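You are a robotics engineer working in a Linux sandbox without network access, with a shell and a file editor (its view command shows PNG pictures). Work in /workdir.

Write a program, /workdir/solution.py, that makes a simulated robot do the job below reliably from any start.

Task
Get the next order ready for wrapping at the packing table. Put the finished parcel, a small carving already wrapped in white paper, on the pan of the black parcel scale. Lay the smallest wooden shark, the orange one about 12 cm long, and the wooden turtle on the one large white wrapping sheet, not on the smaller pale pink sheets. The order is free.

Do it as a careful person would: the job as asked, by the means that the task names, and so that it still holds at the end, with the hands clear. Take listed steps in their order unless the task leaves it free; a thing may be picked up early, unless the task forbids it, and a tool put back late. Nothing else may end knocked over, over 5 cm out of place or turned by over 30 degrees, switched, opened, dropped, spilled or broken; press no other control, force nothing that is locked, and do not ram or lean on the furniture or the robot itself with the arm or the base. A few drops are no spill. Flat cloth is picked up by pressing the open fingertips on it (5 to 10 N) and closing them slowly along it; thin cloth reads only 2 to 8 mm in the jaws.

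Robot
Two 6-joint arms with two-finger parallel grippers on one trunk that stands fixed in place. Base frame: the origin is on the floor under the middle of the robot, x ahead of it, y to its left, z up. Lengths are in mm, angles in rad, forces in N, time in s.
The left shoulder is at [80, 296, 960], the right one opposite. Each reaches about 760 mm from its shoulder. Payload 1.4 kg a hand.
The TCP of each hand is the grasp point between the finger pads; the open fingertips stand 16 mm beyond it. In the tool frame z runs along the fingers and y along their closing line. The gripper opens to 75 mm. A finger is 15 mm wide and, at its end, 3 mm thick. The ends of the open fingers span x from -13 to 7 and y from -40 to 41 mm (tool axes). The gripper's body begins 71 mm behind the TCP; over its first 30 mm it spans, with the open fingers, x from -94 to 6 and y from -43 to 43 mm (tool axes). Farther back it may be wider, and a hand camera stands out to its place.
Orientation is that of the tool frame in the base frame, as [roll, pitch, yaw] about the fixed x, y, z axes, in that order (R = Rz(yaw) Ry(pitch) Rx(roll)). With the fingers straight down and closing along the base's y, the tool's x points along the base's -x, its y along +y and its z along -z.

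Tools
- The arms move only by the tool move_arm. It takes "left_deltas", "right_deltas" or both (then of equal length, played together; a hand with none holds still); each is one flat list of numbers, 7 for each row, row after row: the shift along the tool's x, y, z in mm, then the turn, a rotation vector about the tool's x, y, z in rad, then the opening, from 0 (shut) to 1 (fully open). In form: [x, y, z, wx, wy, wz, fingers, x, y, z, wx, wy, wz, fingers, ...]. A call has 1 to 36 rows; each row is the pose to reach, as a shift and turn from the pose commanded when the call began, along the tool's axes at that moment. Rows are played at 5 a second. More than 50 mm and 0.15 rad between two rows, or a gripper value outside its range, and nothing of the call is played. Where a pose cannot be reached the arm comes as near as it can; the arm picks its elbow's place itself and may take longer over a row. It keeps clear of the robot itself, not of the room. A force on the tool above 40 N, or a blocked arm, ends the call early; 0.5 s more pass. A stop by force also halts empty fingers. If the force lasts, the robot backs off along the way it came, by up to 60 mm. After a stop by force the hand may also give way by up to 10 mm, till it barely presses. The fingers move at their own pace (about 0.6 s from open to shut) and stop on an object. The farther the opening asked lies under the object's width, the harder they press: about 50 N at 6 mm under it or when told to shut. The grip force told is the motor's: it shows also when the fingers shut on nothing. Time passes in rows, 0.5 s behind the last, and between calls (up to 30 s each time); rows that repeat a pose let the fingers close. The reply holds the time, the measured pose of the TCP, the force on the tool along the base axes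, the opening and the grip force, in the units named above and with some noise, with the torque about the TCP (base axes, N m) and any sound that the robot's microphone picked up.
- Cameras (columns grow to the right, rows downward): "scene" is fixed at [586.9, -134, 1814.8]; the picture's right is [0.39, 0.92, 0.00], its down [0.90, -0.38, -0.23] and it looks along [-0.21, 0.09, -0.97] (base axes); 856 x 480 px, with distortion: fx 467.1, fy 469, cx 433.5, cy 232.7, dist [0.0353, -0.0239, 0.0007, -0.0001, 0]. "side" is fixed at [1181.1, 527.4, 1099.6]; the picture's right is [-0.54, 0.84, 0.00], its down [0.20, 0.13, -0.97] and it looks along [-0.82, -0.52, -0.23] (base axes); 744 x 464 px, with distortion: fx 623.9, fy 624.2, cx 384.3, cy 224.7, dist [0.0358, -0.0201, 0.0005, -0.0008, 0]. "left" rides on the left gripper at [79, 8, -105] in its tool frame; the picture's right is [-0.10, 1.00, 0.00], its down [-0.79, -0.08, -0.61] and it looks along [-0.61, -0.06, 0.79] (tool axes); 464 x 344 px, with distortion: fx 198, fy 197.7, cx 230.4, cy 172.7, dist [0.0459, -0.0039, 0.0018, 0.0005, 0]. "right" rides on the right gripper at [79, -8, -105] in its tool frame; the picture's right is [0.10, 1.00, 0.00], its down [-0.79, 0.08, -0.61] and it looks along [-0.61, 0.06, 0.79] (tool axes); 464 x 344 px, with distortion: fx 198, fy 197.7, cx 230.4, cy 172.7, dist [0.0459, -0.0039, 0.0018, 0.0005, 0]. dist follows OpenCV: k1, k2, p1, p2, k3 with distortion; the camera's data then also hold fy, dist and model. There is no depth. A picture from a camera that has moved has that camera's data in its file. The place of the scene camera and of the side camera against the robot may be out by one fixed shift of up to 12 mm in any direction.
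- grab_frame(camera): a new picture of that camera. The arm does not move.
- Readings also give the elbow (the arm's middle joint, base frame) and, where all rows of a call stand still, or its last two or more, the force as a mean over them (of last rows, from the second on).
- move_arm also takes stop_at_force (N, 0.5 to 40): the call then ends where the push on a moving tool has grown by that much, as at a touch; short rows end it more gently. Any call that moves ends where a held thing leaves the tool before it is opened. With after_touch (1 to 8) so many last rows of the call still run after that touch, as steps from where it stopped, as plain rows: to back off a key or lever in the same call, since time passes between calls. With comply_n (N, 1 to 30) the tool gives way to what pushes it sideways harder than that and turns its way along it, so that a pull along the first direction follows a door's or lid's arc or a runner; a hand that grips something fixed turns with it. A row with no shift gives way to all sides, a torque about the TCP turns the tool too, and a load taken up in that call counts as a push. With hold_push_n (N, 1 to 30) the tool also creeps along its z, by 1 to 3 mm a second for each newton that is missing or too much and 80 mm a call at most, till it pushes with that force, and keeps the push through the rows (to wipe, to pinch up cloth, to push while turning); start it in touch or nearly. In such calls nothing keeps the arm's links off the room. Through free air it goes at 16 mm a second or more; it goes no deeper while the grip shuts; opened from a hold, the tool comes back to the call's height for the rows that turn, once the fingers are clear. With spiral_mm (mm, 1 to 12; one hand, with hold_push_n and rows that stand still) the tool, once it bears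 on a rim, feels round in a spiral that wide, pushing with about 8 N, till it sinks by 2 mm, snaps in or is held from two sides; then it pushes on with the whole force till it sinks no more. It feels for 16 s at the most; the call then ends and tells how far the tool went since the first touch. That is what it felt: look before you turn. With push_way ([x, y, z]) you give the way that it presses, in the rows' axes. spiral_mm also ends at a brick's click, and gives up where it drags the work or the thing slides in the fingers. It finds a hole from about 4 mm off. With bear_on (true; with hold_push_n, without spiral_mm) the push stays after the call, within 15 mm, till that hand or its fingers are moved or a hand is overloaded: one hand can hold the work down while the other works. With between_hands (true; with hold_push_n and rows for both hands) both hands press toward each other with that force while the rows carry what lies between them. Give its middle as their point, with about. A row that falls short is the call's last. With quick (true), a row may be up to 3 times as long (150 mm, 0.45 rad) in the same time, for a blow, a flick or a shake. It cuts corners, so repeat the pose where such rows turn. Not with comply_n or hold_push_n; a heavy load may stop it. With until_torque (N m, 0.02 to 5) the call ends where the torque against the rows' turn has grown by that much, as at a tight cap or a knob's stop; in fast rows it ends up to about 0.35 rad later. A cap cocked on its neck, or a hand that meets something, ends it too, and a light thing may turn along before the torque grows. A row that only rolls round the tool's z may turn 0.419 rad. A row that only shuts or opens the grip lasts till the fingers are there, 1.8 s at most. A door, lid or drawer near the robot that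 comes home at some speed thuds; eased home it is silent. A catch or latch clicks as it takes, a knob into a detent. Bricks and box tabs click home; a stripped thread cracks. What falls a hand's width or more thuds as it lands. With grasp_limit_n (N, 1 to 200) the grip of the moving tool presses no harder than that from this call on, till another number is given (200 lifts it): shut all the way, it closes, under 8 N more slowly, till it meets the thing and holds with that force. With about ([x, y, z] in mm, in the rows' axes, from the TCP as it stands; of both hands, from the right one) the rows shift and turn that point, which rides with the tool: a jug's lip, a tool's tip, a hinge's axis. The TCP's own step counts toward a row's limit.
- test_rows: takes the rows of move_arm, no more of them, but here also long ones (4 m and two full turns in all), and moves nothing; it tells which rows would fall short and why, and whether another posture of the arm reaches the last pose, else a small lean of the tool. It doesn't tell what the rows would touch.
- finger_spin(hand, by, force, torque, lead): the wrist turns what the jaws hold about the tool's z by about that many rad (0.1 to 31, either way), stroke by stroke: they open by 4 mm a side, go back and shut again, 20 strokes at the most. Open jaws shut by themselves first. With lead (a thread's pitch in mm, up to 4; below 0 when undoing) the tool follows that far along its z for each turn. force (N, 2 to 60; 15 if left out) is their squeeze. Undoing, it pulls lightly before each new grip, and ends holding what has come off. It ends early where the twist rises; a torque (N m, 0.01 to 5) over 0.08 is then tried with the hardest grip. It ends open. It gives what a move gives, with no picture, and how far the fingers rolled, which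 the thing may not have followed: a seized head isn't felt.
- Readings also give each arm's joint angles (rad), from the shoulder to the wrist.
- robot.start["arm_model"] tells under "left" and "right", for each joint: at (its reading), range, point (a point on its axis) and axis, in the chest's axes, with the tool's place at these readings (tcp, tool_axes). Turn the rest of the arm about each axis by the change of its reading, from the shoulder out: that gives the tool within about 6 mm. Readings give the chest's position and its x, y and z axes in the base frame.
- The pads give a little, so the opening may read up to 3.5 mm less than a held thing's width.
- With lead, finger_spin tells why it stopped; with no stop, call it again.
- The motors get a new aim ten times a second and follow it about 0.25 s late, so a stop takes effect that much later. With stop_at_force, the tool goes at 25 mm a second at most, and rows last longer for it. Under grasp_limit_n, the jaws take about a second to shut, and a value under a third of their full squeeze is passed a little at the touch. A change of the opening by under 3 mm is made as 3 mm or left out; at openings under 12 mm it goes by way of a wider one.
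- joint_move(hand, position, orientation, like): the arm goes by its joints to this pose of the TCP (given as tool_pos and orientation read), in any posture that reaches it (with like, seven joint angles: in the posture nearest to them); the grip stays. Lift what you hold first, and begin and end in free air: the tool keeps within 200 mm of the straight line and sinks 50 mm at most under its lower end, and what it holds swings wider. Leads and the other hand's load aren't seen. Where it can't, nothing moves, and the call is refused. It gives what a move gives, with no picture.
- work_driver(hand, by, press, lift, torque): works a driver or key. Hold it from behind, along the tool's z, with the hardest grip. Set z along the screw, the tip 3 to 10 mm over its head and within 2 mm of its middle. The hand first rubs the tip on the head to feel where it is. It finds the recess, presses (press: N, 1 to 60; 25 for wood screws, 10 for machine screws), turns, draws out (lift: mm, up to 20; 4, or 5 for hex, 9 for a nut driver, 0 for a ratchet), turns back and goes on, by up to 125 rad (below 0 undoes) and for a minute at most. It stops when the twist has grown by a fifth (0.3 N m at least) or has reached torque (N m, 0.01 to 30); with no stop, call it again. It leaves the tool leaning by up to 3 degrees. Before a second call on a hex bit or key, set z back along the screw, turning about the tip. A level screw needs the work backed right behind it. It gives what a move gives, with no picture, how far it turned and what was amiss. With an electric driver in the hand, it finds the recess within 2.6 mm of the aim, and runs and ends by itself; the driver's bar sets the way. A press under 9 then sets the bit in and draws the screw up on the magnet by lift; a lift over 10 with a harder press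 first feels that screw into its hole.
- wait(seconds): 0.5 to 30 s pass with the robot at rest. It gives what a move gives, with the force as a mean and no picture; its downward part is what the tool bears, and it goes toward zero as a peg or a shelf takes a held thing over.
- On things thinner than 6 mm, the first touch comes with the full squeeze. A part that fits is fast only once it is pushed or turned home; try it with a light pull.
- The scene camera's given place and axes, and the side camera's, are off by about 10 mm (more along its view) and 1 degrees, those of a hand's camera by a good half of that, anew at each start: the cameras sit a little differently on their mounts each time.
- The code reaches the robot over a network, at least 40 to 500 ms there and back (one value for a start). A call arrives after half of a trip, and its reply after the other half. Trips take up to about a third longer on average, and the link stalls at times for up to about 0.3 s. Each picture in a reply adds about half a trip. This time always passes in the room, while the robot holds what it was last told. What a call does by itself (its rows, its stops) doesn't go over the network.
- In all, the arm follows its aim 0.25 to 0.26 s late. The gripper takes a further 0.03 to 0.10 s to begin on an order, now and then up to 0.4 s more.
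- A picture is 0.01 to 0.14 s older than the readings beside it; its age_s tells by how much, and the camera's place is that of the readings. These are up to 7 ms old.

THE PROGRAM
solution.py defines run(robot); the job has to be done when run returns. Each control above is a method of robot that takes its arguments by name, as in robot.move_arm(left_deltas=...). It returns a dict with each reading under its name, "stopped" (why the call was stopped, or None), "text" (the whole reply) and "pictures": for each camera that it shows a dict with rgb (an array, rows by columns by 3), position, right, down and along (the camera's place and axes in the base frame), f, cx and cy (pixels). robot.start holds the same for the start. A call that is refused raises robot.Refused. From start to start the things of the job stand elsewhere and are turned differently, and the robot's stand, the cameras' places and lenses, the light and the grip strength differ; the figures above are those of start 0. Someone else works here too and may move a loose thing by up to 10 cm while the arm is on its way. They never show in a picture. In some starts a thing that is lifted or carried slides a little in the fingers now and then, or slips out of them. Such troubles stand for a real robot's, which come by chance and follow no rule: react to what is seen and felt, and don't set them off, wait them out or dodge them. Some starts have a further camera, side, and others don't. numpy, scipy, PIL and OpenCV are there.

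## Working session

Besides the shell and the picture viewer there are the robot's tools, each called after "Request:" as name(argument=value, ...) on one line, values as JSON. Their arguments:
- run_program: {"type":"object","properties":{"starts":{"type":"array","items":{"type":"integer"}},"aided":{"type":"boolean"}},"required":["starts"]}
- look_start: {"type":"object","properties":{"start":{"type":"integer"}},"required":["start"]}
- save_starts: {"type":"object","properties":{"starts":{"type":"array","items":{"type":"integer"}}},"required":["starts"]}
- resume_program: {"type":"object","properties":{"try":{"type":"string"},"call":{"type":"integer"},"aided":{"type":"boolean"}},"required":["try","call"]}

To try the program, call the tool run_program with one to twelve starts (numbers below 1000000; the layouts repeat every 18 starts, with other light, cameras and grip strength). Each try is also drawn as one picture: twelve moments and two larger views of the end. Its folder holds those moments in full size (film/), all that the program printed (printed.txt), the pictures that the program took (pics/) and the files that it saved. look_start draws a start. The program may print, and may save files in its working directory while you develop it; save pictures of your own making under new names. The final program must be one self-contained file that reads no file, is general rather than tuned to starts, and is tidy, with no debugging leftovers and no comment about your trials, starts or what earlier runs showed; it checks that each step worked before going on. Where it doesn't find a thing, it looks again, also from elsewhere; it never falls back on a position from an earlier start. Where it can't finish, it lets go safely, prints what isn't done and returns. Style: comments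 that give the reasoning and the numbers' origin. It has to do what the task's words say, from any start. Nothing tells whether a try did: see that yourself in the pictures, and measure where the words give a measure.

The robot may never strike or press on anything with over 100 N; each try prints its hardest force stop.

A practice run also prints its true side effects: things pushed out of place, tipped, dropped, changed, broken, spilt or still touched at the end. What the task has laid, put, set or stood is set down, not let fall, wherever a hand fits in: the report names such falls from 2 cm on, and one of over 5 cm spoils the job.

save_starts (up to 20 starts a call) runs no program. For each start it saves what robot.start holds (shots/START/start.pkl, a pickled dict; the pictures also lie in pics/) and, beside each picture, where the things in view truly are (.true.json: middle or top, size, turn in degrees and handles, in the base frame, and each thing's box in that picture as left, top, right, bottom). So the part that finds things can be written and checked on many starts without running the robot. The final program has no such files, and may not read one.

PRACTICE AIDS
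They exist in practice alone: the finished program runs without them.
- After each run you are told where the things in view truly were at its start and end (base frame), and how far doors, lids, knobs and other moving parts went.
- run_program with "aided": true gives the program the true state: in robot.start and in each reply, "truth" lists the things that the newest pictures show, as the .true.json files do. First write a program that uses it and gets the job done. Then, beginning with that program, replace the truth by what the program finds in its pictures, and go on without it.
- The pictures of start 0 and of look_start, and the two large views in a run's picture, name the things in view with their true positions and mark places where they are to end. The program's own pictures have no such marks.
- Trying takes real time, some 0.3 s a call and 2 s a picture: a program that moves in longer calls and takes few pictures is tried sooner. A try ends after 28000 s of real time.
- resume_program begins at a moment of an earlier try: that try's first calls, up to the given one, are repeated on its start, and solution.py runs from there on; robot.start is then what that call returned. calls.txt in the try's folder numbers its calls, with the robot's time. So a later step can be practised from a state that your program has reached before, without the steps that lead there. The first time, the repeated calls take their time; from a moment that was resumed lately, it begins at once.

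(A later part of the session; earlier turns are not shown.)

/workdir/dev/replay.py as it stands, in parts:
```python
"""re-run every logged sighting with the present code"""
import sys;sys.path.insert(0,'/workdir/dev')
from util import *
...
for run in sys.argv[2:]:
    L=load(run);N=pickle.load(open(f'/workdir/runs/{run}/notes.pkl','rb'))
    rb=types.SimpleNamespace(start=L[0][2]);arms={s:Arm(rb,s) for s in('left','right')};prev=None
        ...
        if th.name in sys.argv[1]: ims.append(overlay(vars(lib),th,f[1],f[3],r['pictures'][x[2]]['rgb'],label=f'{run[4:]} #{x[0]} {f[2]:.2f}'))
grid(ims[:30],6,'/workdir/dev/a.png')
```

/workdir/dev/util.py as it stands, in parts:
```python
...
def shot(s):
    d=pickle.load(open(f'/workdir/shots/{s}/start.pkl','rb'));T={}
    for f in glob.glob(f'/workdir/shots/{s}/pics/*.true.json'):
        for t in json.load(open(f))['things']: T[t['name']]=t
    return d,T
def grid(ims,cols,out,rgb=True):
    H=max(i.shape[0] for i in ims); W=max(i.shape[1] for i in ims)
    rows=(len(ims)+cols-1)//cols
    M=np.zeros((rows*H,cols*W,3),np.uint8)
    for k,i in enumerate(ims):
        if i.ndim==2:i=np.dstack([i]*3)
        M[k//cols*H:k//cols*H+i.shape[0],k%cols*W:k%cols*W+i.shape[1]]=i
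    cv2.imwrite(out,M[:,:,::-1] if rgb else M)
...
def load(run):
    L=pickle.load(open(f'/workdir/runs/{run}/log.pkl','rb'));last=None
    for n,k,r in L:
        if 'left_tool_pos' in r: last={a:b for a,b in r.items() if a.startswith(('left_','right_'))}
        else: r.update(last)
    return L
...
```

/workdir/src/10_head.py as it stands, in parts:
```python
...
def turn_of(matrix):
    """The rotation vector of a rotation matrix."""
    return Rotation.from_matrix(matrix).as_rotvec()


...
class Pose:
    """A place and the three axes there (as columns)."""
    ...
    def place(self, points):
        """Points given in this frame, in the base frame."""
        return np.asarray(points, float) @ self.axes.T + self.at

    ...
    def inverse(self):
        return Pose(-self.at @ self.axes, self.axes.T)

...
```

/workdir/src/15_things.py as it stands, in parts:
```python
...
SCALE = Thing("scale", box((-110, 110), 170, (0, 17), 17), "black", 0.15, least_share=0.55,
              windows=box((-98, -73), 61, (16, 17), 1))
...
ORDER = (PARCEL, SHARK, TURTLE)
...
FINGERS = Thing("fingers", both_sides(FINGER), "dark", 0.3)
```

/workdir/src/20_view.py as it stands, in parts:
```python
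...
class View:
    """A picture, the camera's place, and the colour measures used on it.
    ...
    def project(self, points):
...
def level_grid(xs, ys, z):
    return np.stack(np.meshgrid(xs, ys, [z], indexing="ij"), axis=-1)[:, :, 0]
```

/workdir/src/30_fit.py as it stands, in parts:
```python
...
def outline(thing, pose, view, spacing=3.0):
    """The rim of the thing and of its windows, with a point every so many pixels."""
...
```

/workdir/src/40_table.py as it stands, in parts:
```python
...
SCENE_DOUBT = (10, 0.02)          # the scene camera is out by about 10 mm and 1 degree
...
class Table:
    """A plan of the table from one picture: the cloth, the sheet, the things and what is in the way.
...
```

```bash
cd /workdir; ls runs/007_start2 runs/007_start2/pics | head -50; python - <<'E'
import pickle
L=pickle.load(open('runs/007_start2/log.pkl','rb'))
r=L[0][2]
print(r.keys())
for t in r['truth']: print(t)
print(r['arm_model'])
E
```

```text
runs/007_start2:
calls.txt
film
film.png
log.pkl
notes.pkl
pics
printed.txt
solution.py

runs/007_start2/pics:
000_left.json
000_left.png
000_right.json
000_right.png
000_scene.json
000_scene.png
000_side.json
000_side.png
006_scene.json
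006_scene.png
010_right.json
010_right.png
014_right.json
014_right.png
018_right.json
018_right.png
021_right.json
021_right.png
028_scene.json
028_scene.png
032_left.json
032_left.png
034_left.json
034_left.png
037_left.json
037_left.png
040_left.json
040_left.png
069_scene.json
069_scene.png
073_left.json
073_left.png
076_left.json
076_left.png
080_left.json
080_left.png
112_scene.json
112_scene.png
115_right.json
dict_keys(['stopped', 'text', 'clock', 'left_tool_pos', 'left_orientation', 'left_wrist_force', 'left_wrist_torque', 'left_grip_width', 'left_finger_force', 'left_joint angles', 'left_elbow', 'right_tool_pos', 'right_orientation', 'right_wrist_force', 'right_wrist_torque', 'right_grip_width', 'right_finger_force', 'right_joint angles', 'right_elbow', 'chest position', 'chest axes', 'truth', 'pictures', 'arm_model'])
{'name': 'carving wrapped in paper', 'centre': [610.0, -335.0, 766.0], 'size': [120.0, 50.0, 32.0], 'yaw': 151.0, 'tilt': 0, 'foot_top_z': [750.0, 782.0]}
{'name': 'parcel scale pan', 'top': [397.0, -300.0, 767.0], 'size': [146.0, 140.0], 'yaw': -90.0}
{'name': 'wooden orange shark carving', 'centre': [402.0, 343.0, 768.0], 'size': [110.0, 41.0, 42.0], 'yaw': 119.0, 'tilt': 13, 'foot_top_z': [738.0, 798.0]}
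{'name': 'white wrapping sheet', 'centre': [515.0, 49.0, 750.0], 'corners': [[635.0, -157.0, 750.0], [667.0, 270.0, 751.0], [364.0, 248.0, 750.0], [398.0, -174.0, 750.0]], 'top_z': 751.0, 'own_corners': [[364.0, 248.0, 750.0], [398.0, -174.0, 750.0], [635.0, -157.0, 750.0], [667.0, 270.0, 751.0]], 'lies_open': 1.0}
{'name': 'wooden turtle carving', 'centre': [370.0, 485.0, 762.0], 'size': [86.0, 89.0, 24.0], 'yaw': -169.0, 'tilt': 1, 'foot_top_z': [750.0, 774.0]}
{'name': 'parcel scale tare button', 'centre': [293.0, -355.0, 764.0], 'handles': [[293.0, -355.0, 766.0]], 'moves': 'slides', 'axis': [0.03, 0.0, -1.0], 'now': -0.0, 'shut_open': [0.0, 2.0]}
{'name': 'parcel scale', 'centre': [380.0, -300.0, 757.0], 'size': [170.0, 220.0, 18.0], 'yaw': -90.0, 'tilt': 2, 'foot_top_z': [745.0, 769.0]}
{'name': 'large sealed carton', 'centre': [606.0, -597.0, 885.0], 'size': [310.0, 460.0, 270.0], 'yaw': -86.0, 'tilt': 0, 'foot_top_z': [750.0, 1020.0]}
{'name': 'wooden pale shark carving', 'centre': [602.0, 352.0, 781.0], 'size': [207.0, 83.0, 51.0], 'yaw': 18.0, 'tilt': 6, 'foot_top_z': [749.0, 814.0]}
{'name': 'wooden humpback whale carving', 'centre': [616.0, 329.0, 769.0], 'size': [216.0, 108.0, 38.0], 'yaw': 19.0, 'tilt': 3, 'foot_top_z': [745.0, 793.0]}
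{'left': {'at': [0.45396, 0.12584, 0.0, 1.59139, 1.4214, 1.56416, 0.45326], 'range': [[-2.58309, 3.01942], [-1.53589, 2.05949], [0.0, 0.0], [0.03491, 3.05433], [-1.53589, 1.53589], [0.03491, 3.10669], [-2.05949, 2.05949]], 'point': [[60.0, 300.0, -40.9], [78.0, 291.2, 0.0], [78.0, 291.2, 0.0], [107.7, 276.7, 261.9], [333.4, 166.6, 285.5], [369.1, 149.2, 211.6], [333.6, 166.2, 176.2]], 'axis': [[0.0, 0.0, -1.0], [0.4385, 0.8987, 0.0], [0.0, 0.0, 0.0], [0.4385, 0.8987, 0.0], [0.4385, 0.8987, 0.0], [0.8987, -0.4385, 0.003], [0.0002, 0.0073, 1.0]], 'slides': [False, False, False, False, False, False, False], 'tcp': [289.6, 165.3, 45.2], 'tool_axes': [[-1.0, 0.0007, 0.0002], [0.0007, 1.0, -0.0073], [-0.0002, -0.0073, -1.0]]}, 'right': {'at': [-0.48189, 0.10856, 0.0, 1.56521, 1.46433, 1.58249, -0.47717], 'range': [[-2.58309, 3.01942], [-1.53589, 2.05949], [0.0, 0.0], [0.03491, 3.05433], [-1.53589, 1.53589], [0.03491, 3.10669], [-2.05949, 2.05949]], 'point': [[60.0, -300.0, -40.9], [77.7, -309.2, 0.0], [77.7, -309.2, 0.0], [103.1, -322.5, 262.4], [324.5, -438.3, 297.0], [359.7, -456.8, 223.1], [324.6, -438.9, 187.7]], 'axis': [[0.0, 0.0, 1.0], [0.4635, 0.8861, 0.0], [0.0, 0.0, 0.0], [0.4635, 0.8861, 0.0], [0.4635, 0.8861, 0.0], [-0.8861, 0.4635, -0.0035], [-0.0023, -0.0119, -0.9999]], 'slides': [False, False, False, False, False, False, False], 'tcp': [280.3, -440.2, 56.8], 'tool_axes': [[-1.0, 0.0048, 0.0022], [0.0048, 0.9999, -0.0119], [-0.0023, -0.0119, -0.9999]]}}
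```

```bash
cd /workdir; python dev/tell.py 007_start0 calls,move,grip 105 118 | cut -c1-190; python - <<'E'
import pickle
L=pickle.load(open('/workdir/runs/007_start0/log.pkl','rb'))
for i in (113,114,115): print(L[i][2]['text'][:600]); print(L[i][2]['right_joint angles'])
E
```

```text
105 167.8 r move<travel<aim 6 [ 493.8 -301.4  919.6] F [-0.7  0.3  0.8] w 75.0  
105    move r [ 492.1 -302.   917.2   10.6   18.8    0.7] err [ 1.7  0.6  2.4 -0.2 -0.  -0.6]
106 169.3 r move<travel<aim 5 [ 589.  -324.1  869.1] F [-5.8  0.9 -0.5] w 75.0  
106    move r [ 590.3 -324.2  868.8   21.5   35.     0. ] err [-1.3  0.1  0.3  0.3 -0.5  0. ]
107 grip r parcel 7.7 [ 28.9  -1.6  27.4 180.   30.   -5. ]
108 170.9 r move<travel<aim 3 [ 601.2 -315.   860.8] F [-7.3 -0.1 -0.3] w 75.0  
108    move r [ 597.1 -312.9  858.7   23.    30.    -5. ] err [ 4.1 -2.1  2.1  0.6  1.2 -0.4]
110 172.8 r move<settle<take 6 [ 625.7 -302.6  799.9] F [-4.5 -0.5  0.5] w 75.0  
110    move r [ 630.8 -303.6  800.5   23.2   30.    -5. ] err [-5.1  1.  -0.6 -0.1 -0.7  0.7]
111 173.8 r move<settle<take 2 [ 631.7 -303.4  800.4] F [-6.7  0.3  1. ] w 75.0  
111    move r [ 630.8 -303.6  800.5   23.2   30.    -5. ] err [ 0.9  0.2 -0.1 -0.1 -0.1  0. ]
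113 175.6 r move<take<put_in_place 5 [ 652.5 -300.4  764.5] F [10.7 -0.3 -0.5] w 75.0  
113    move r [ 651.4 -299.5  769.9   23.5   30.    -5. ] err [ 1.1 -0.9 -5.4 -0.1 -0.3 -0.4]
114 176.5 r move<settle<take 2 [ 650.4 -299.   751.5] F [ 9.7 -0.7 -2. ] w 75.0  
114    move r [ 656.  -298.4  761.9   23.5   30.    -5. ] err [ -5.6  -0.6 -10.4  -0.6  -1.5   0.8]
115 177.5 r move<settle<take 2 [ 663.5 -299.4  775.5] F [0.2 0.4 0.2] w 75.0  
115    move r [ 656.  -298.4  761.9   23.5   30.    -5. ] err [ 7.5 -1.  13.6  0.6  2.2 -1.2]
116 178.7 r move<settle<take 3 [ 657.  -296.7  763.6] F [-0.5  0.6  0.7] w 75.0  
116    move r [ 656.  -298.4  761.9   23.5   30.    -5. ] err [1.  1.7 1.7 0.  0.5 0. ]
118 181.3 r move<settle<let_go 9 [ 592.4 -309.5  849.2] F [-6.3  1.4 -3.3] w 75.0  
118    move r [ 598.2 -311.2  865.    23.6   30.5   -5. ] err [ -5.8   1.7 -15.8  -0.6  -2.4   0.9]
clock: 175.6
left_tool_pos: [170.5, 534.9, 1004.6]
left_orientation: [-3.138, 0.017, -2.011]
left_wrist_force: [-0.3, -1.4, -2.3]
left_wrist_torque: [0.05, 0.0, -0.04]
left_grip_width: 75.0
left_finger_force: 0.1
left_joint angles: [-1.133, 0.106, 0.0, 1.613, 1.405, 1.567, -0.003]
left_elbow: [80.0, 344.0, 1222.0]
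right_tool_pos: [652.5, -300.4, 764.5]
right_orientation: [-3.101, 0.448, -2.759]
right_wrist_force: [10.7, -0.3, -0.5]
right_wrist_torque: [0.02, 0.15, 0.06]
right_grip_width: 75.0
right_finger_force: 0.1
right_joint angles: [-0.012, 1.351, 0.0, 0.527, 0.833, 1.442, -0.356]
right_el
[-0.012, 1.351, 0.0, 0.527, 0.833, 1.442, -0.356]
clock: 176.5
left_tool_pos: [170.5, 534.9, 1004.6]
left_orientation: [-3.138, 0.017, -2.011]
left_wrist_force: [-0.5, -2.1, -0.9]
left_wrist_torque: [0.02, 0.02, -0.02]
left_grip_width: 75.0
left_finger_force: 0.1
left_joint angles: [-1.134, 0.106, 0.0, 1.613, 1.405, 1.567, -0.003]
left_elbow: [80.0, 344.0, 1222.0]
right_tool_pos: [650.4, -299.0, 751.5]
right_orientation: [-3.121, 0.426, -2.767]
right_wrist_force: [9.7, -0.7, -2.0]
right_wrist_torque: [-0.05, 0.11, 0.01]
right_grip_width: 75.0
right_finger_force: 0.1
right_joint angles: [-0.01, 1.429, 0.0, 0.415, 0.892, 1.435, -0.354]
right_el
[-0.01, 1.429, 0.0, 0.415, 0.892, 1.435, -0.354]
clock: 177.5
left_tool_pos: [170.5, 534.9, 1004.6]
left_orientation: [-3.138, 0.017, -2.011]
left_wrist_force: [-0.7, -1.9, -1.0]
left_wrist_torque: [0.04, 0.0, -0.03]
left_grip_width: 75.0
left_finger_force: 0.0
left_joint angles: [-1.133, 0.106, 0.0, 1.613, 1.405, 1.567, -0.003]
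left_elbow: [80.0, 344.0, 1222.0]
right_tool_pos: [663.5, -299.4, 775.5]
right_orientation: [-3.089, 0.492, -2.751]
right_wrist_force: [0.2, 0.4, 0.2]
right_wrist_torque: [-0.09, -0.01, 0.02]
right_grip_width: 75.0
right_finger_force: 0.1
right_joint angles: [-0.012, 1.346, 0.0, 0.508, 0.812, 1.435, -0.354]
right_elb
[-0.012, 1.346, 0.0, 0.508, 0.812, 1.435, -0.354]
```

```bash
cd /workdir; python dev/tell.py 007_start9 calls 8 40 | cut -c1-170; cat runs/007_start9/printed.txt
```

```text
8 17.0 r move<travel<aim 8 [ 452.5 -275.1  931.3] F [ 4.7 -1.   0.9] w 74.9  
9 19.0 r move<travel<aim 7 [ 484.1 -276.5  919.9] F [3.7 0.1 1.6] w 74.9  
10 20.3 r move<travel<aim 4 [ 551.2 -284.   870.6] F [-9.8 -1.1  0.8] w 74.9  
12 22.4 r move<settle<take 7 [ 591.2 -315.4  814.6] F [-6.4 -0.3  1.2] w 74.9  
14 24.4 r move<take<put_in_place 6 [ 607.2 -333.5  778.3] F [-5.3 -0.1  1. ] w 74.9  
15 25.3 r move<settle<take 2 [ 614.8 -339.3  774. ] F [-3.6  0.   1.2] w 74.9  
16 26.3 r move<settle<take 2 [ 614.9 -339.2  773.7] F [-1.1 -0.2  2.2] w 74.9  
17 27.2 r move<settle<take 2 [ 613.7 -338.7  772.1] F [-3.1  0.1  1.4] w 74.9  
19 30.5 r set_fingers<take<put_in_place 6 [ 612.9 -338.8  771.7] F [-1.9 -0.1  1.8] w 49.4  
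20 32.6 r move<settle<carry 6 [ 603.9 -338.3  791.2] F [-2.4  0.2 -3.5] w 49.4  
21 34.0 r move<settle<carry 4 [ 612.1 -336.9  810.3] F [-6.8 -1.  -2.7] w 49.4  
22 35.4 r move<carry<put_in_place 4 [ 608.7 -287.5  811.8] F [-1.2  0.2 -2.6] w 49.4  
23 36.8 r move<carry<put_in_place 4 [ 609.1 -235.9  823.5] F [-7.  -2.1 -0.5] w 49.4  
24 38.1 r move<carry<put_in_place 4 [ 600.7 -184.   813.5] F [-7.  -3.3 -0.4] w 49.4  
25 39.7 r move<carry<put_in_place 5 [ 541.  -214.8  804. ] F [ 5.5  2.4 -2. ] w 49.4  
26 41.2 r move<carry<put_in_place 5 [ 481.6 -253.4  813.2] F [ 4.4  0.8 -2. ] w 49.4  
27 42.6 r move<carry<put_in_place 4 [ 435.9 -280.8  813.7] F [ 3.2  1.3 -0.5] w 49.4  
28 43.7 r move<settle<carry 3 [ 438.6 -280.5  807.2] F [-0.1  0.1  1.3] w 49.4  
29 44.7 r move<settle<carry 2 [ 434.6 -280.2  799.9] F [-0.8  0.2  1.3] w 49.4  
30 45.6 r touch_down<let_go<put_in_place 2 [ 434.4 -280.4  796.8] F [-3.3 -0.5  0.1] w 49.4  
31 46.6 r touch_down<let_go<put_in_place 2 [ 436.4 -280.2  795.1] F [-1.6 -0.8  0.9] w 49.4  
32 47.5 r touch_down<let_go<put_in_place 2 [ 436.8 -280.2  791.9] F [-2.   0.2  0. ] w 49.4  
33 48.5 r touch_down<let_go<put_in_place 2 [ 438.  -280.4  789.5] F [-0.8  0.9  1.7] w 49.4  
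34 49.4 r touch_down<let_go<put_in_place 2 [ 438.7 -280.2  786. ] F [-1.   0.6  1.4] w 49.4  
35 50.4 r touch_down<let_go<put_in_place 2 [ 438.9 -280.4  784. ] F [-0.8  1.1  2.7] w 49.4  
36 51.3 r touch_down<let_go<put_in_place 2 [ 439.1 -280.3  783.7] F [-1.6  0.2  2.7] w 49.4  
37 52.3 r touch_down<let_go<put_in_place 2 [ 440.  -281.4  783. ] F [0.3 0.3 3.2] w 49.4  
38 53.6 r set_fingers<let_go<put_in_place 3 [ 443.  -280.6  783. ] F [-1.3  0.1  3.3] w 74.5  
39 55.8 r move<settle<let_go 8 [ 435.  -227.5  849. ] F [ 0.3 -1.  -1.7] w 74.5  
40 58.6 r move<travel<park 10 [ 347.4 -315.1  926.4] F [ 1.9  1.2 -0.3] w 74.5  
miss parcel [-0.4  0.3 -0.8]
miss shark [1.3 2.3 0.9]
miss turtle [-0.3  2.8 -3. ]
Done: the parcel is on the scale, the shark and the turtle are on the white sheet.
```

```bash
cd /workdir; cat dev/lib.py; cat > dev/t16.py <<'E'
import sys;sys.path.insert(0,'/workdir/dev')
from util import *
from lib import *
ims=[]
for run,i in (('007_start0',8),('007_start2',8),('007_start7',8),('007_start9',7)):
    L=load(run);N=pickle.load(open(f'/workdir/runs/{run}/notes.pkl','rb'))
    f=max([x for x in N if x[0]==i and x[1]=='refine' and x[2]=='scale'],key=lambda x:x[4])
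    pic=L[i][2]['pictures']['right'];v=View(pic);v.camera=Pose(*f[5][1:]);p=Pose(*f[3][1:])
    xs=np.arange(-130,130,.6);ys=np.arange(-110,110,.6)
    u=v.project(p.place(level_grid(xs,ys,17))).astype(np.float32)
    im=cv2.remap(pic['rgb'],u[...,0],u[...,1],cv2.INTER_CUBIC)
    im=(255*(im/255.*2.2).clip(0,1)**.8).astype(np.uint8)
    for x in range(-120,121,20):
        r=int((x+130)/.6);cv2.line(im,(0,r),(8,r),(0,255,0));cv2.putText(im,str(x),(10,r+4),0,.35,(0,160,0))
    ims.append(im)
grid(ims,4,'dev/a.png')
E
python dev/t16.py
```

```text
import glob as _g
exec(''.join(open(f).read() for f in sorted(_g.glob('/workdir/src/*.py'))))
```

View /workdir/dev/a.png

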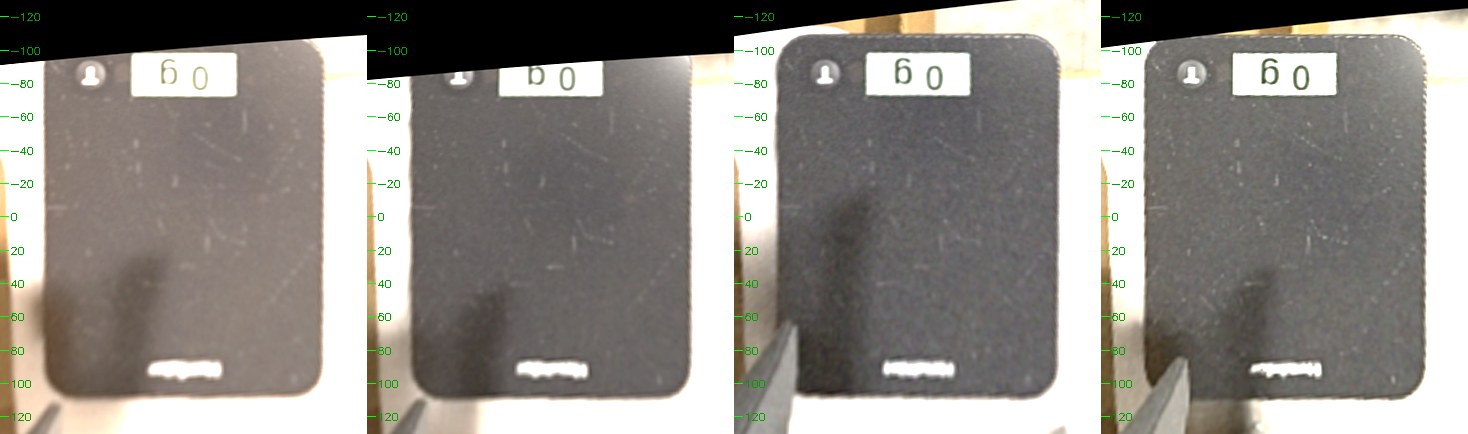

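```bash
cd /workdir; python dev/tell.py 007_start7 calls 56 76 | cut -c1-130;  python dev/tell.py 007_start7 calls 90 112 | cut -c1-130; python - <<'E'
import pickle
L=pickle.load(open('/workdir/runs/007_start7/log.pkl','rb'))
for i,(n,k,r) in enumerate(L):
    if n=='grab_frame' and k['camera']=='scene' or i==0:
        print(i,[(t['name'][:14],t['centre'],t.get('yaw'),t.get('tilt')) for t in r['truth'] if t['name'] in('white wrapping sheet','wooden orange shark carving','wooden turtle carving')])
E
```

```text
56 85.1 l set_fingers<take<put_in_place 6 [428.3 319.7 767.4] F [-2.3  0.   0.9] w 21.8  
57 87.2 l move<settle<carry 5 [423.3 319.7 790.4] F [ 0.2  0.4 -2.7] w 21.8  
58 88.1 l move<settle<carry 2 [428.  320.  797.1] F [-0.1  0.6 -2.3] w 21.8  
59 89.7 l move<carry<put_in_place 5 [442.2 251.5 803.7] F [-2.4  2.2  1.4] w 21.8  
60 91.0 l move<carry<put_in_place 4 [449.  194.6 798.6] F [-5.6  1.8  0.8] w 21.8  
61 92.4 l move<carry<put_in_place 4 [458.2 144.8 798. ] F [-3.6  2.7  0.5] w 21.8  
62 94.0 l move<carry<put_in_place 5 [467.5  75.  798. ] F [ 2.4 -0.7  1.2] w 21.8  
63 95.3 l move<carry<put_in_place 4 [475.2  20.6 798. ] F [-4.9  4.   1.5] w 21.8  
64 96.7 l move<carry<put_in_place 4 [485.3 -32.7 798.2] F [-4.7  4.7 -0.3] w 21.8  
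65 97.9 l move<settle<carry 3 [484.8 -32.7 782.8] F [-3.   1.9  1.6] w 21.8  
66 98.8 l touch_down<let_go<put_in_place 2 [485.9 -33.3 781.5] F [-0.7 -0.3  1.4] w 21.8  
67 99.8 l touch_down<let_go<put_in_place 2 [485.3 -33.  777.6] F [-2.9  2.4  0.7] w 21.8  
68 100.8 l touch_down<let_go<put_in_place 2 [486.3 -34.2 776. ] F [ 0.5 -0.5  1. ] w 21.7  
69 101.8 l touch_down<let_go<put_in_place 2 [485.4 -33.7 773.3] F [-0.6  0.8  0.9] w 21.7  
70 103.3 l touch_down<let_go<put_in_place 2 [485.8 -33.  770.4] F [ 3.4 -2.4  1.2] w 21.7  
71 104.2 l touch_down<let_go<put_in_place 2 [485.4 -33.5 769.9] F [ 0.3 -0.2  2.6] w 21.8  
72 105.2 l touch_down<let_go<put_in_place 2 [485.5 -33.7 769.9] F [0.3 0.3 3.2] w 21.8  
73 106.6 l set_fingers<let_go<put_in_place 3 [487.1 -35.  769.8] F [-1.2  0.8  2.7] w 52.6  
74 108.8 l move<settle<let_go 8 [460.6 -10.9 846.4] F [ 9.1 -7.7 -1.2] w 52.8  
75 110.2 l set_fingers<let_go<put_in_place 1 [459.9 -11.3 845.8] F [-1.   1.5  0. ] w 74.8  
76 113.2 l move<travel<park 11 [317.8 291.8 927.7] F [2.2 0.  0.6] w 74.8  
90 138.0 l set_fingers<take<put_in_place 6 [548.9 513.6 770.8] F [-6.9 -3.   0.9] w 45.4  
91 140.0 l move<settle<carry 5 [543.5 511.4 784.6] F [ 0.1 -0.6 -2.4] w 45.4  
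92 141.3 l move<settle<carry 3 [550.4 514.1 804. ] F [ 5.1  1.9 -0.5] w 45.4  
93 142.9 l move<carry<put_in_place 5 [512.3 455.3 804.8] F [ 3.7  1.6 -0.8] w 45.4  
94 144.3 l move<carry<put_in_place 4 [488.1 405.7 802.9] F [ 4.   0.9 -0.5] w 45.4  
95 145.6 l move<carry<put_in_place 4 [458.5 360.5 800.4] F [ 4.5  2.4 -1.9] w 45.4  
96 147.2 l move<carry<put_in_place 5 [460.2 292.4 800.8] F [ 1.   0.2 -2.4] w 45.4  
97 148.8 l move<carry<put_in_place 5 [465.1 222.7 807.2] F [-3.6  0.7  0.1] w 45.4  
98 150.3 l move<carry<put_in_place 5 [466.  158.  800.1] F [-4.7  0.9  1.1] w 45.4  
99 151.7 l move<carry<put_in_place 4 [468.1 105.1 803. ] F [-4.5  2.   0.2] w 45.4  
100 153.1 l move<settle<carry 4 [469.5 104.6 784.1] F [0.  0.  1.6] w 45.4  
101 154.0 l touch_down<let_go<put_in_place 2 [469.6 104.2 781.1] F [-0.6  0.1  1.1] w 45.4  
102 155.0 l touch_down<let_go<put_in_place 2 [468.5 105.1 778.2] F [0.1 0.4 1.6] w 45.4  
103 155.9 l touch_down<let_go<put_in_place 2 [468.4 105.  774.6] F [ 0.2 -0.6  1.3] w 45.4  
104 156.9 l touch_down<let_go<put_in_place 2 [469.3 104.5 772.1] F [ 0.3 -0.4  3.3] w 45.4  
105 157.9 l touch_down<let_go<put_in_place 2 [469.4 104.2 771.9] F [ 5.1 -1.9  2.5] w 45.4  
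106 158.8 l touch_down<let_go<put_in_place 2 [469.5 104.3 771.5] F [-0.3 -0.2  5.7] w 45.4  
107 160.2 l set_fingers<let_go<put_in_place 3 [470.2 103.5 767.9] F [0.  0.4 4. ] w 69.3  
108 162.4 l move<settle<let_go 8 [448.  136.8 849. ] F [ 2.  -0.5 -2.2] w 69.3  
109 163.3 l set_fingers<let_go<put_in_place 1 [448.  136.3 849.7] F [ 3.4 -0.6 -2.2] w 75.0  
110 166.6 l move<travel<park 12 [313.3 335.1 928. ] F [ 1.3 -0.1 -0.4] w 75.0  
111 169.7 l move<travel<park 12 [ 166.   532.2 1000. ] F [-0.6 -3.2 -1.8] w 75.0  
0 [('wooden orange ', [434.0, 316.0, 768.0], -151.0, 13), ('white wrapping', [565.0, 49.0, 750.0], None, None), ('wooden turtle ', [557.0, 518.0, 762.0], 42.0, 1)]
5 [('wooden orange ', [434.0, 316.0, 768.0], -151.0, 13), ('white wrapping', [565.0, 49.0, 750.0], None, None), ('wooden turtle ', [557.0, 518.0, 762.0], 42.0, 1)]
44 [('wooden orange ', [434.0, 316.0, 768.0], -151.0, 13), ('white wrapping', [565.0, 49.0, 750.0], None, None), ('wooden turtle ', [557.0, 518.0, 762.0], 42.0, 1)]
78 [('wooden orange ', [477.0, -44.0, 768.0], 135.0, 14), ('white wrapping', [556.0, 42.0, 750.0], None, None), ('wooden turtle ', [557.0, 518.0, 762.0], 42.0, 1)]
112 [('wooden orange ', [477.0, -44.0, 768.0], 135.0, 14), ('white wrapping', [556.0, 42.0, 750.0], None, None), ('wooden turtle ', [473.0, 99.0, 762.0], -58.0, 0)]
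126 [('wooden orange ', [477.0, -44.0, 768.0], 135.0, 14), ('white wrapping', [556.0, 42.0, 750.0], None, None), ('wooden turtle ', [473.0, 99.0, 762.0], -58.0, 0)]
146 [('wooden orange ', [477.0, -44.0, 768.0], 135.0, 14), ('white wrapping', [556.0, 42.0, 750.0], None, None), ('wooden turtle ', [473.0, 99.0, 762.0], -58.0, 0)]
166 [('wooden orange ', [477.0, -44.0, 768.0], 135.0, 14), ('white wrapping', [556.0, 42.0, 750.0], None, None), ('wooden turtle ', [473.0, 99.0, 762.0], -58.0, 0)]
186 [('wooden orange ', [477.0, -44.0, 768.0], 135.0, 14), ('white wrapping', [556.0, 42.0, 750.0], None, None), ('wooden turtle ', [473.0, 99.0, 762.0], -58.0, 0)]
```

```bash
cd /workdir; cat > dev/fshow.py <<'E'
"""finger fits"""
import sys;sys.path.insert(0,'/workdir/dev')
from util import *
from lib import *
ims=[]
for a in sys.argv[1:]:
    run,idx=a.split(':')
    L=load(run);N=pickle.load(open(f'/workdir/runs/{run}/notes.pkl','rb'))
    for i in map(int,idx.split(',')):
        f=[x for x in N if x[0]==i and x[1]=='refine' and x[2]=='fingers'][0]
        side=L[i][1]['camera'];pic=L[i][2]['pictures'][side];v=View(pic);p=Pose(*f[3][1:])
        r=L[i][2];rd=Pose(np.array(r[side+'_tool_pos']),Rot.from_euler('xyz',r[side+'_orientation']).as_matrix())
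        d=rd.inverse()@p
        print(run,i,round(f[4],2),d.at,np.degrees(turn_of(d.axes)))
        loc,nr=outline(FINGERS,p,v,4.0);px=v.project(p.place(loc))
        im=cv2.resize(pic['rgb'],None,fx=1.5,fy=1.5,interpolation=cv2.INTER_CUBIC)
        for q in px*1.5+.25: cv2.circle(im,(int(round(q[0])),int(round(q[1]))),1,(0,255,255),-1)
        ims.append(im[100:430,80:620])
grid(ims,3,'dev/a.png')
E
python dev/fshow.py 007_start7:8,11,47 007_start9:7,11 007_start0:11
```

```text
007_start7 8 0.43 [ 10.97   3.57 -10.86] [-0.05  0.13  0.03]
007_start7 11 0.46 [ 10.6    3.25 -10.49] [-0.01  0.17  0.06]
007_start7 47 0.65 [-5.5  -0.   -0.33] [ 0.08 -0.16  0.03]
007_start9 7 0.54 [-1.41 -1.18  1.07] [ 0.15 -0.12 -0.07]
007_start9 11 0.67 [-1.95 -1.54  1.42] [ 0.13 -0.02  0.  ]
007_start0 11 0.58 [-2.89 -5.78 -5.51] [ 0.16  0.01 -0.  ]
```

View /workdir/dev/a.png

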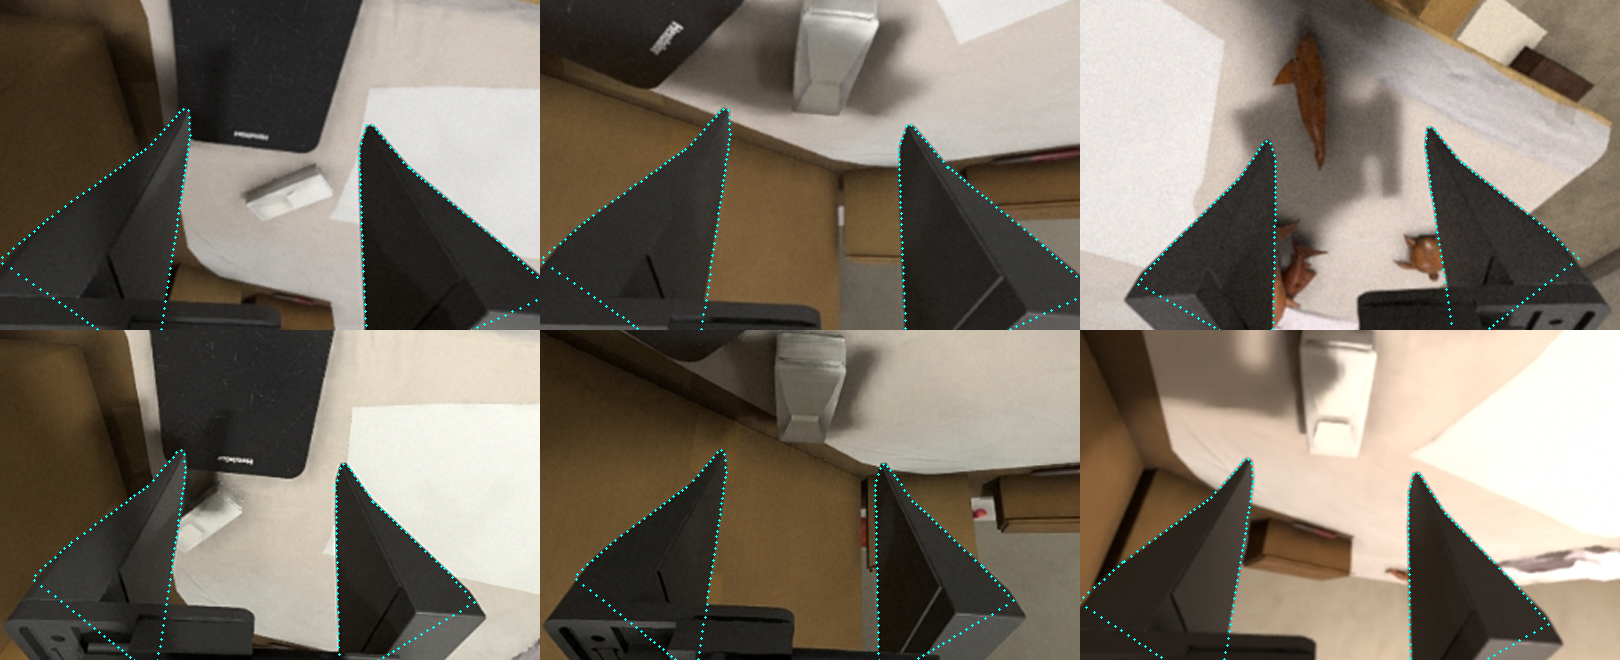

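```bash
cd /workdir; cat > dev/t17.py <<'E'
"""scene detection: true share against best false share"""
import sys;sys.path.insert(0,'/workdir/dev')
from util import *
import lib
from lib import *
from multiprocessing import Pool
NM={'shark':'wooden orange shark carving','turtle':'wooden turtle carving','parcel':'carving wrapped in paper','scale':'parcel scale'}
def cases():
    C=[]
    for s in range(58):
        d,T=shot(s);C.append((f's{s}',d['pictures']['scene'],T))
    return C
REC=[];r0=lib.refine
def rec(th,p,v,*a):
    o=r0(th,p,v,*a);REC.append((th,*o));return o
lib.refine=rec
def one(c):
    name,pic,T=c;REC.clear();v=View(pic);t=Table(v,np.zeros(3),SCENE_DOUBT);out={}
    for th in (SCALE,*ORDER):
        if NM[th.name] not in T: continue
        tr=np.array(T[NM[th.name]]['centre'][:2]);R=[(np.linalg.norm(p.at[:2]-tr),s) for a,p,s in REC if a is th]
        out[th.name]=(max([s for d,s in R if d<65],default=0),max([s for d,s in R if d>=65],default=0),th in t.poses and np.linalg.norm(t.poses[th].at[:2]-tr)<65)
    return name,out
if __name__=='__main__':
    with Pool(2) as p: res=p.map(one,cases())
    for n in ('scale','parcel','shark','turtle'):
        a=np.array([o[n] for _,o in res if n in o],float);nm=[k for k,o in res if n in o]
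        print(n,'found',int(a[:,2].sum()),'of',len(a),'true low',[(nm[i],round(a[i,0],2)) for i in np.argsort(a[:,0])[:7]],'false high',[(nm[i],round(a[i,1],2)) for i in np.argsort(-a[:,1])[:5]])
E
time python dev/t17.py
```

```text
scale found 58 of 58 true low [('s25', np.float64(0.55)), ('s57', np.float64(0.6)), ('s51', np.float64(0.6)), ('s7', np.float64(0.61)), ('s15', np.float64(0.62)), ('s34', np.float64(0.63)), ('s38', np.float64(0.63))] false high [('s54', np.float64(0.69)), ('s37', np.float64(0.67)), ('s31', np.float64(0.65)), ('s23', np.float64(0.63)), ('s26', np.float64(0.62))]
parcel found 46 of 58 true low [('s1', np.float64(0.0)), ('s8', np.float64(0.0)), ('s22', np.float64(0.0)), ('s19', np.float64(0.0)), ('s24', np.float64(0.0)), ('s31', np.float64(0.0)), ('s40', np.float64(0.0))] false high [('s12', np.float64(0.86)), ('s32', np.float64(0.84)), ('s54', np.float64(0.83)), ('s9', np.float64(0.83)), ('s26', np.float64(0.83))]
shark found 55 of 58 true low [('s30', np.float64(0.0)), ('s38', np.float64(0.0)), ('s33', np.float64(0.55)), ('s50', np.float64(0.71)), ('s37', np.float64(0.71)), ('s25', np.float64(0.77)), ('s26', np.float64(0.77))] false high [('s5', np.float64(0.74)), ('s41', np.float64(0.71)), ('s27', np.float64(0.71)), ('s26', np.float64(0.7)), ('s48', np.float64(0.7))]
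turtle found 55 of 58 true low [('s30', np.float64(0.0)), ('s38', np.float64(0.0)), ('s37', np.float64(0.0)), ('s0', np.float64(0.83)), ('s26', np.float64(0.84)), ('s43', np.float64(0.84)), ('s50', np.float64(0.85))] false high [('s21', np.float64(0.6)), ('s0', np.float64(0.6)), ('s9', np.float64(0.58)), ('s43', np.float64(0.56)), ('s27', np.float64(0.56))]
real	2m42.405s
user	4m42.719s
sys	0m7.279s
```

```bash
cd /workdir; cat > dev/t18.py <<'E'
import sys;sys.path.insert(0,'/workdir/dev')
from util import *
from lib import *
ims=[]
for s in map(int,sys.argv[1:]):
    d,T=shot(s);pic=d['pictures']['scene'];v=View(pic)
    c=v.project(np.array(T['carving wrapped in paper']['centre'])).round().astype(int)
    def crop(im): return cv2.resize(cv2.getRectSubPix(im,(110,110),tuple(map(float,c))),(220,220),interpolation=cv2.INTER_NEAREST)
    rgb=cv2.GaussianBlur(pic['rgb'].astype(np.float32),(0,0),.8)+4;r,g,b=cv2.split(np.log(rgb))
    def nm(m):
        m=crop(m.astype(np.float32));return np.dstack([((m-np.median(m))*1200+110).clip(0,255).astype(np.uint8)]*3)
    a=crop(pic['rgb']);cv2.putText(a,str(s),(3,14),0,.5,(0,200,0),2)
    ims.append(np.vstack([a,nm(v.paper),nm(-(r-g)-.5*(g-b)),nm(.5*(b-r))]))
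grid(ims,8,'dev/a.png')
E
python dev/t18.py 1 8 22 19 24 31 40 12
```

```text
(no output)
```

View /workdir/dev/a.png

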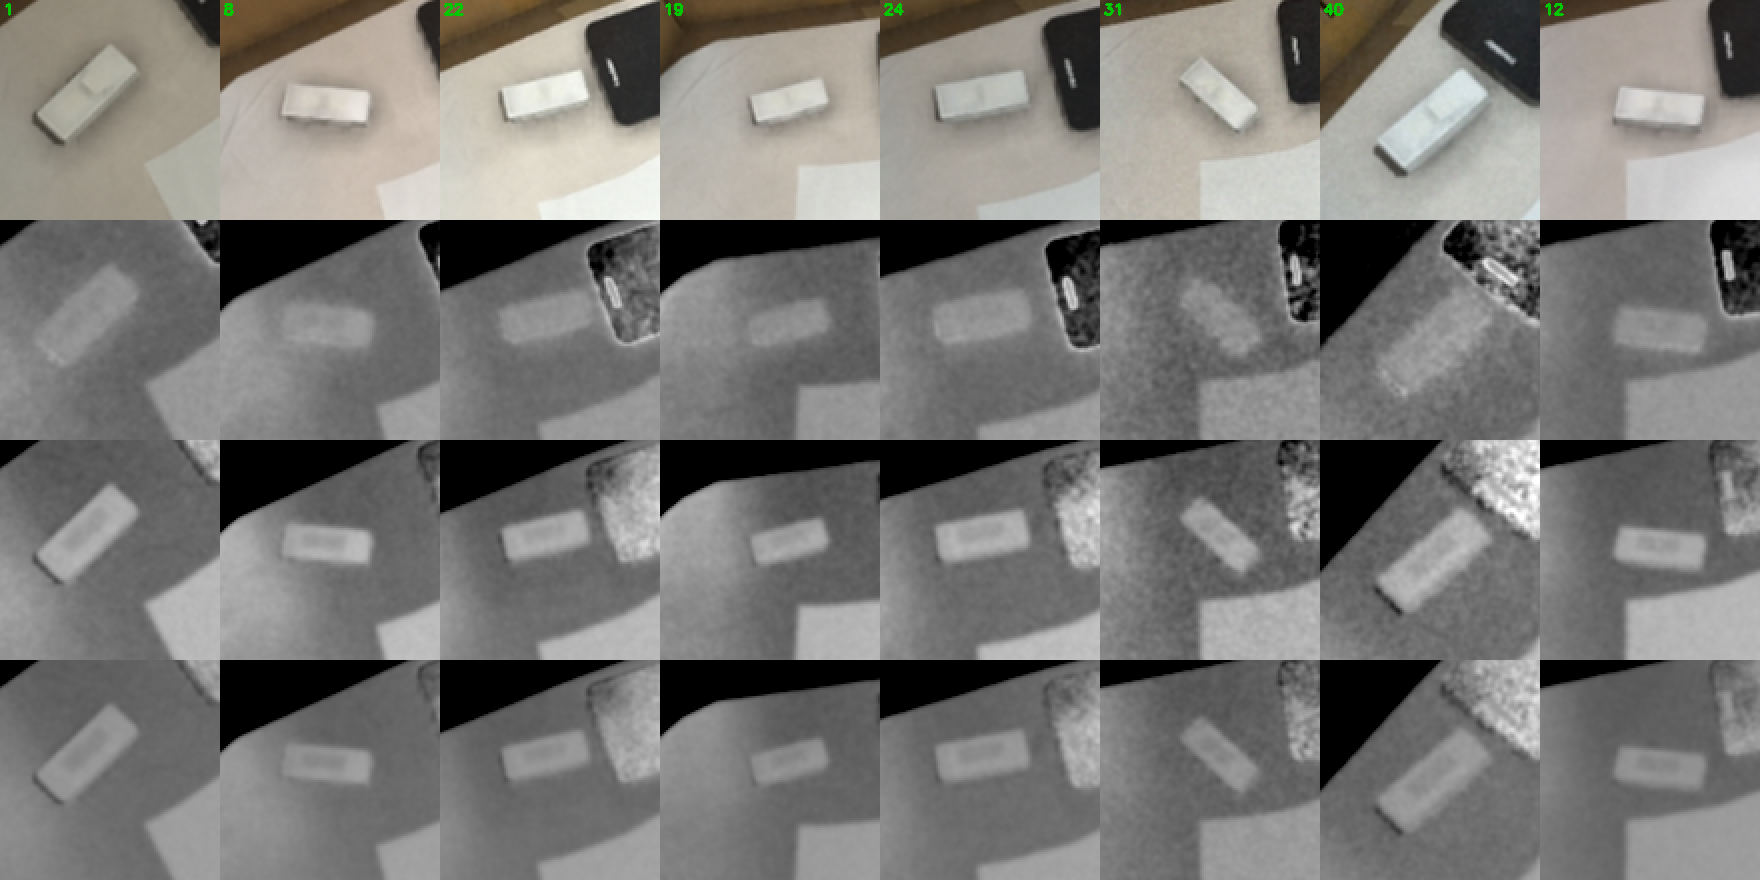

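```bash
cd /workdir; cat > dev/t19.py <<'E'
import sys;sys.path.insert(0,'/workdir/dev')
from util import *
from lib import *
ims=[]
for a in sys.argv[1:]:
  run,idx=a.split(':');L=load(run);N=pickle.load(open(f'/workdir/runs/{run}/notes.pkl','rb'))
  for i in map(int,idx.split(',')):
    f=max([x for x in N if x[0]==i and x[1]=='refine' and x[2]=='parcel'],key=lambda x:x[4])
    pic=L[i][2]['pictures'][L[i][1]['camera']];v=View(pic)
    def crop(im): return im[0:200,130:330]
    rgb=cv2.GaussianBlur(pic['rgb'].astype(np.float32),(0,0),.8)+4;r,g,b=cv2.split(np.log(rgb))
    def nm(m):
        m=crop(m.astype(np.float32));return np.dstack([((m-np.percentile(m,75))*900+130).clip(0,255).astype(np.uint8)]*3)
    a=crop(pic['rgb']).copy();cv2.putText(a,f'{run[9:]}#{i} {f[4]:.2f}',(3,190),0,.5,(0,200,0),2)
    m=-(r-g)-.5*(g-b)
    ims.append(np.vstack([a,nm(v.paper),nm(m),nm(m+np.interp(v.light,[-2.5,-1.2,0],[-0.3,0.1,0]))]))
grid(ims,9,'dev/a.png')
E
python dev/t19.py 007_start0:11,18,117,155 007_start2:95,102 007_start7:11,18,118
```

```text
(no output)
```

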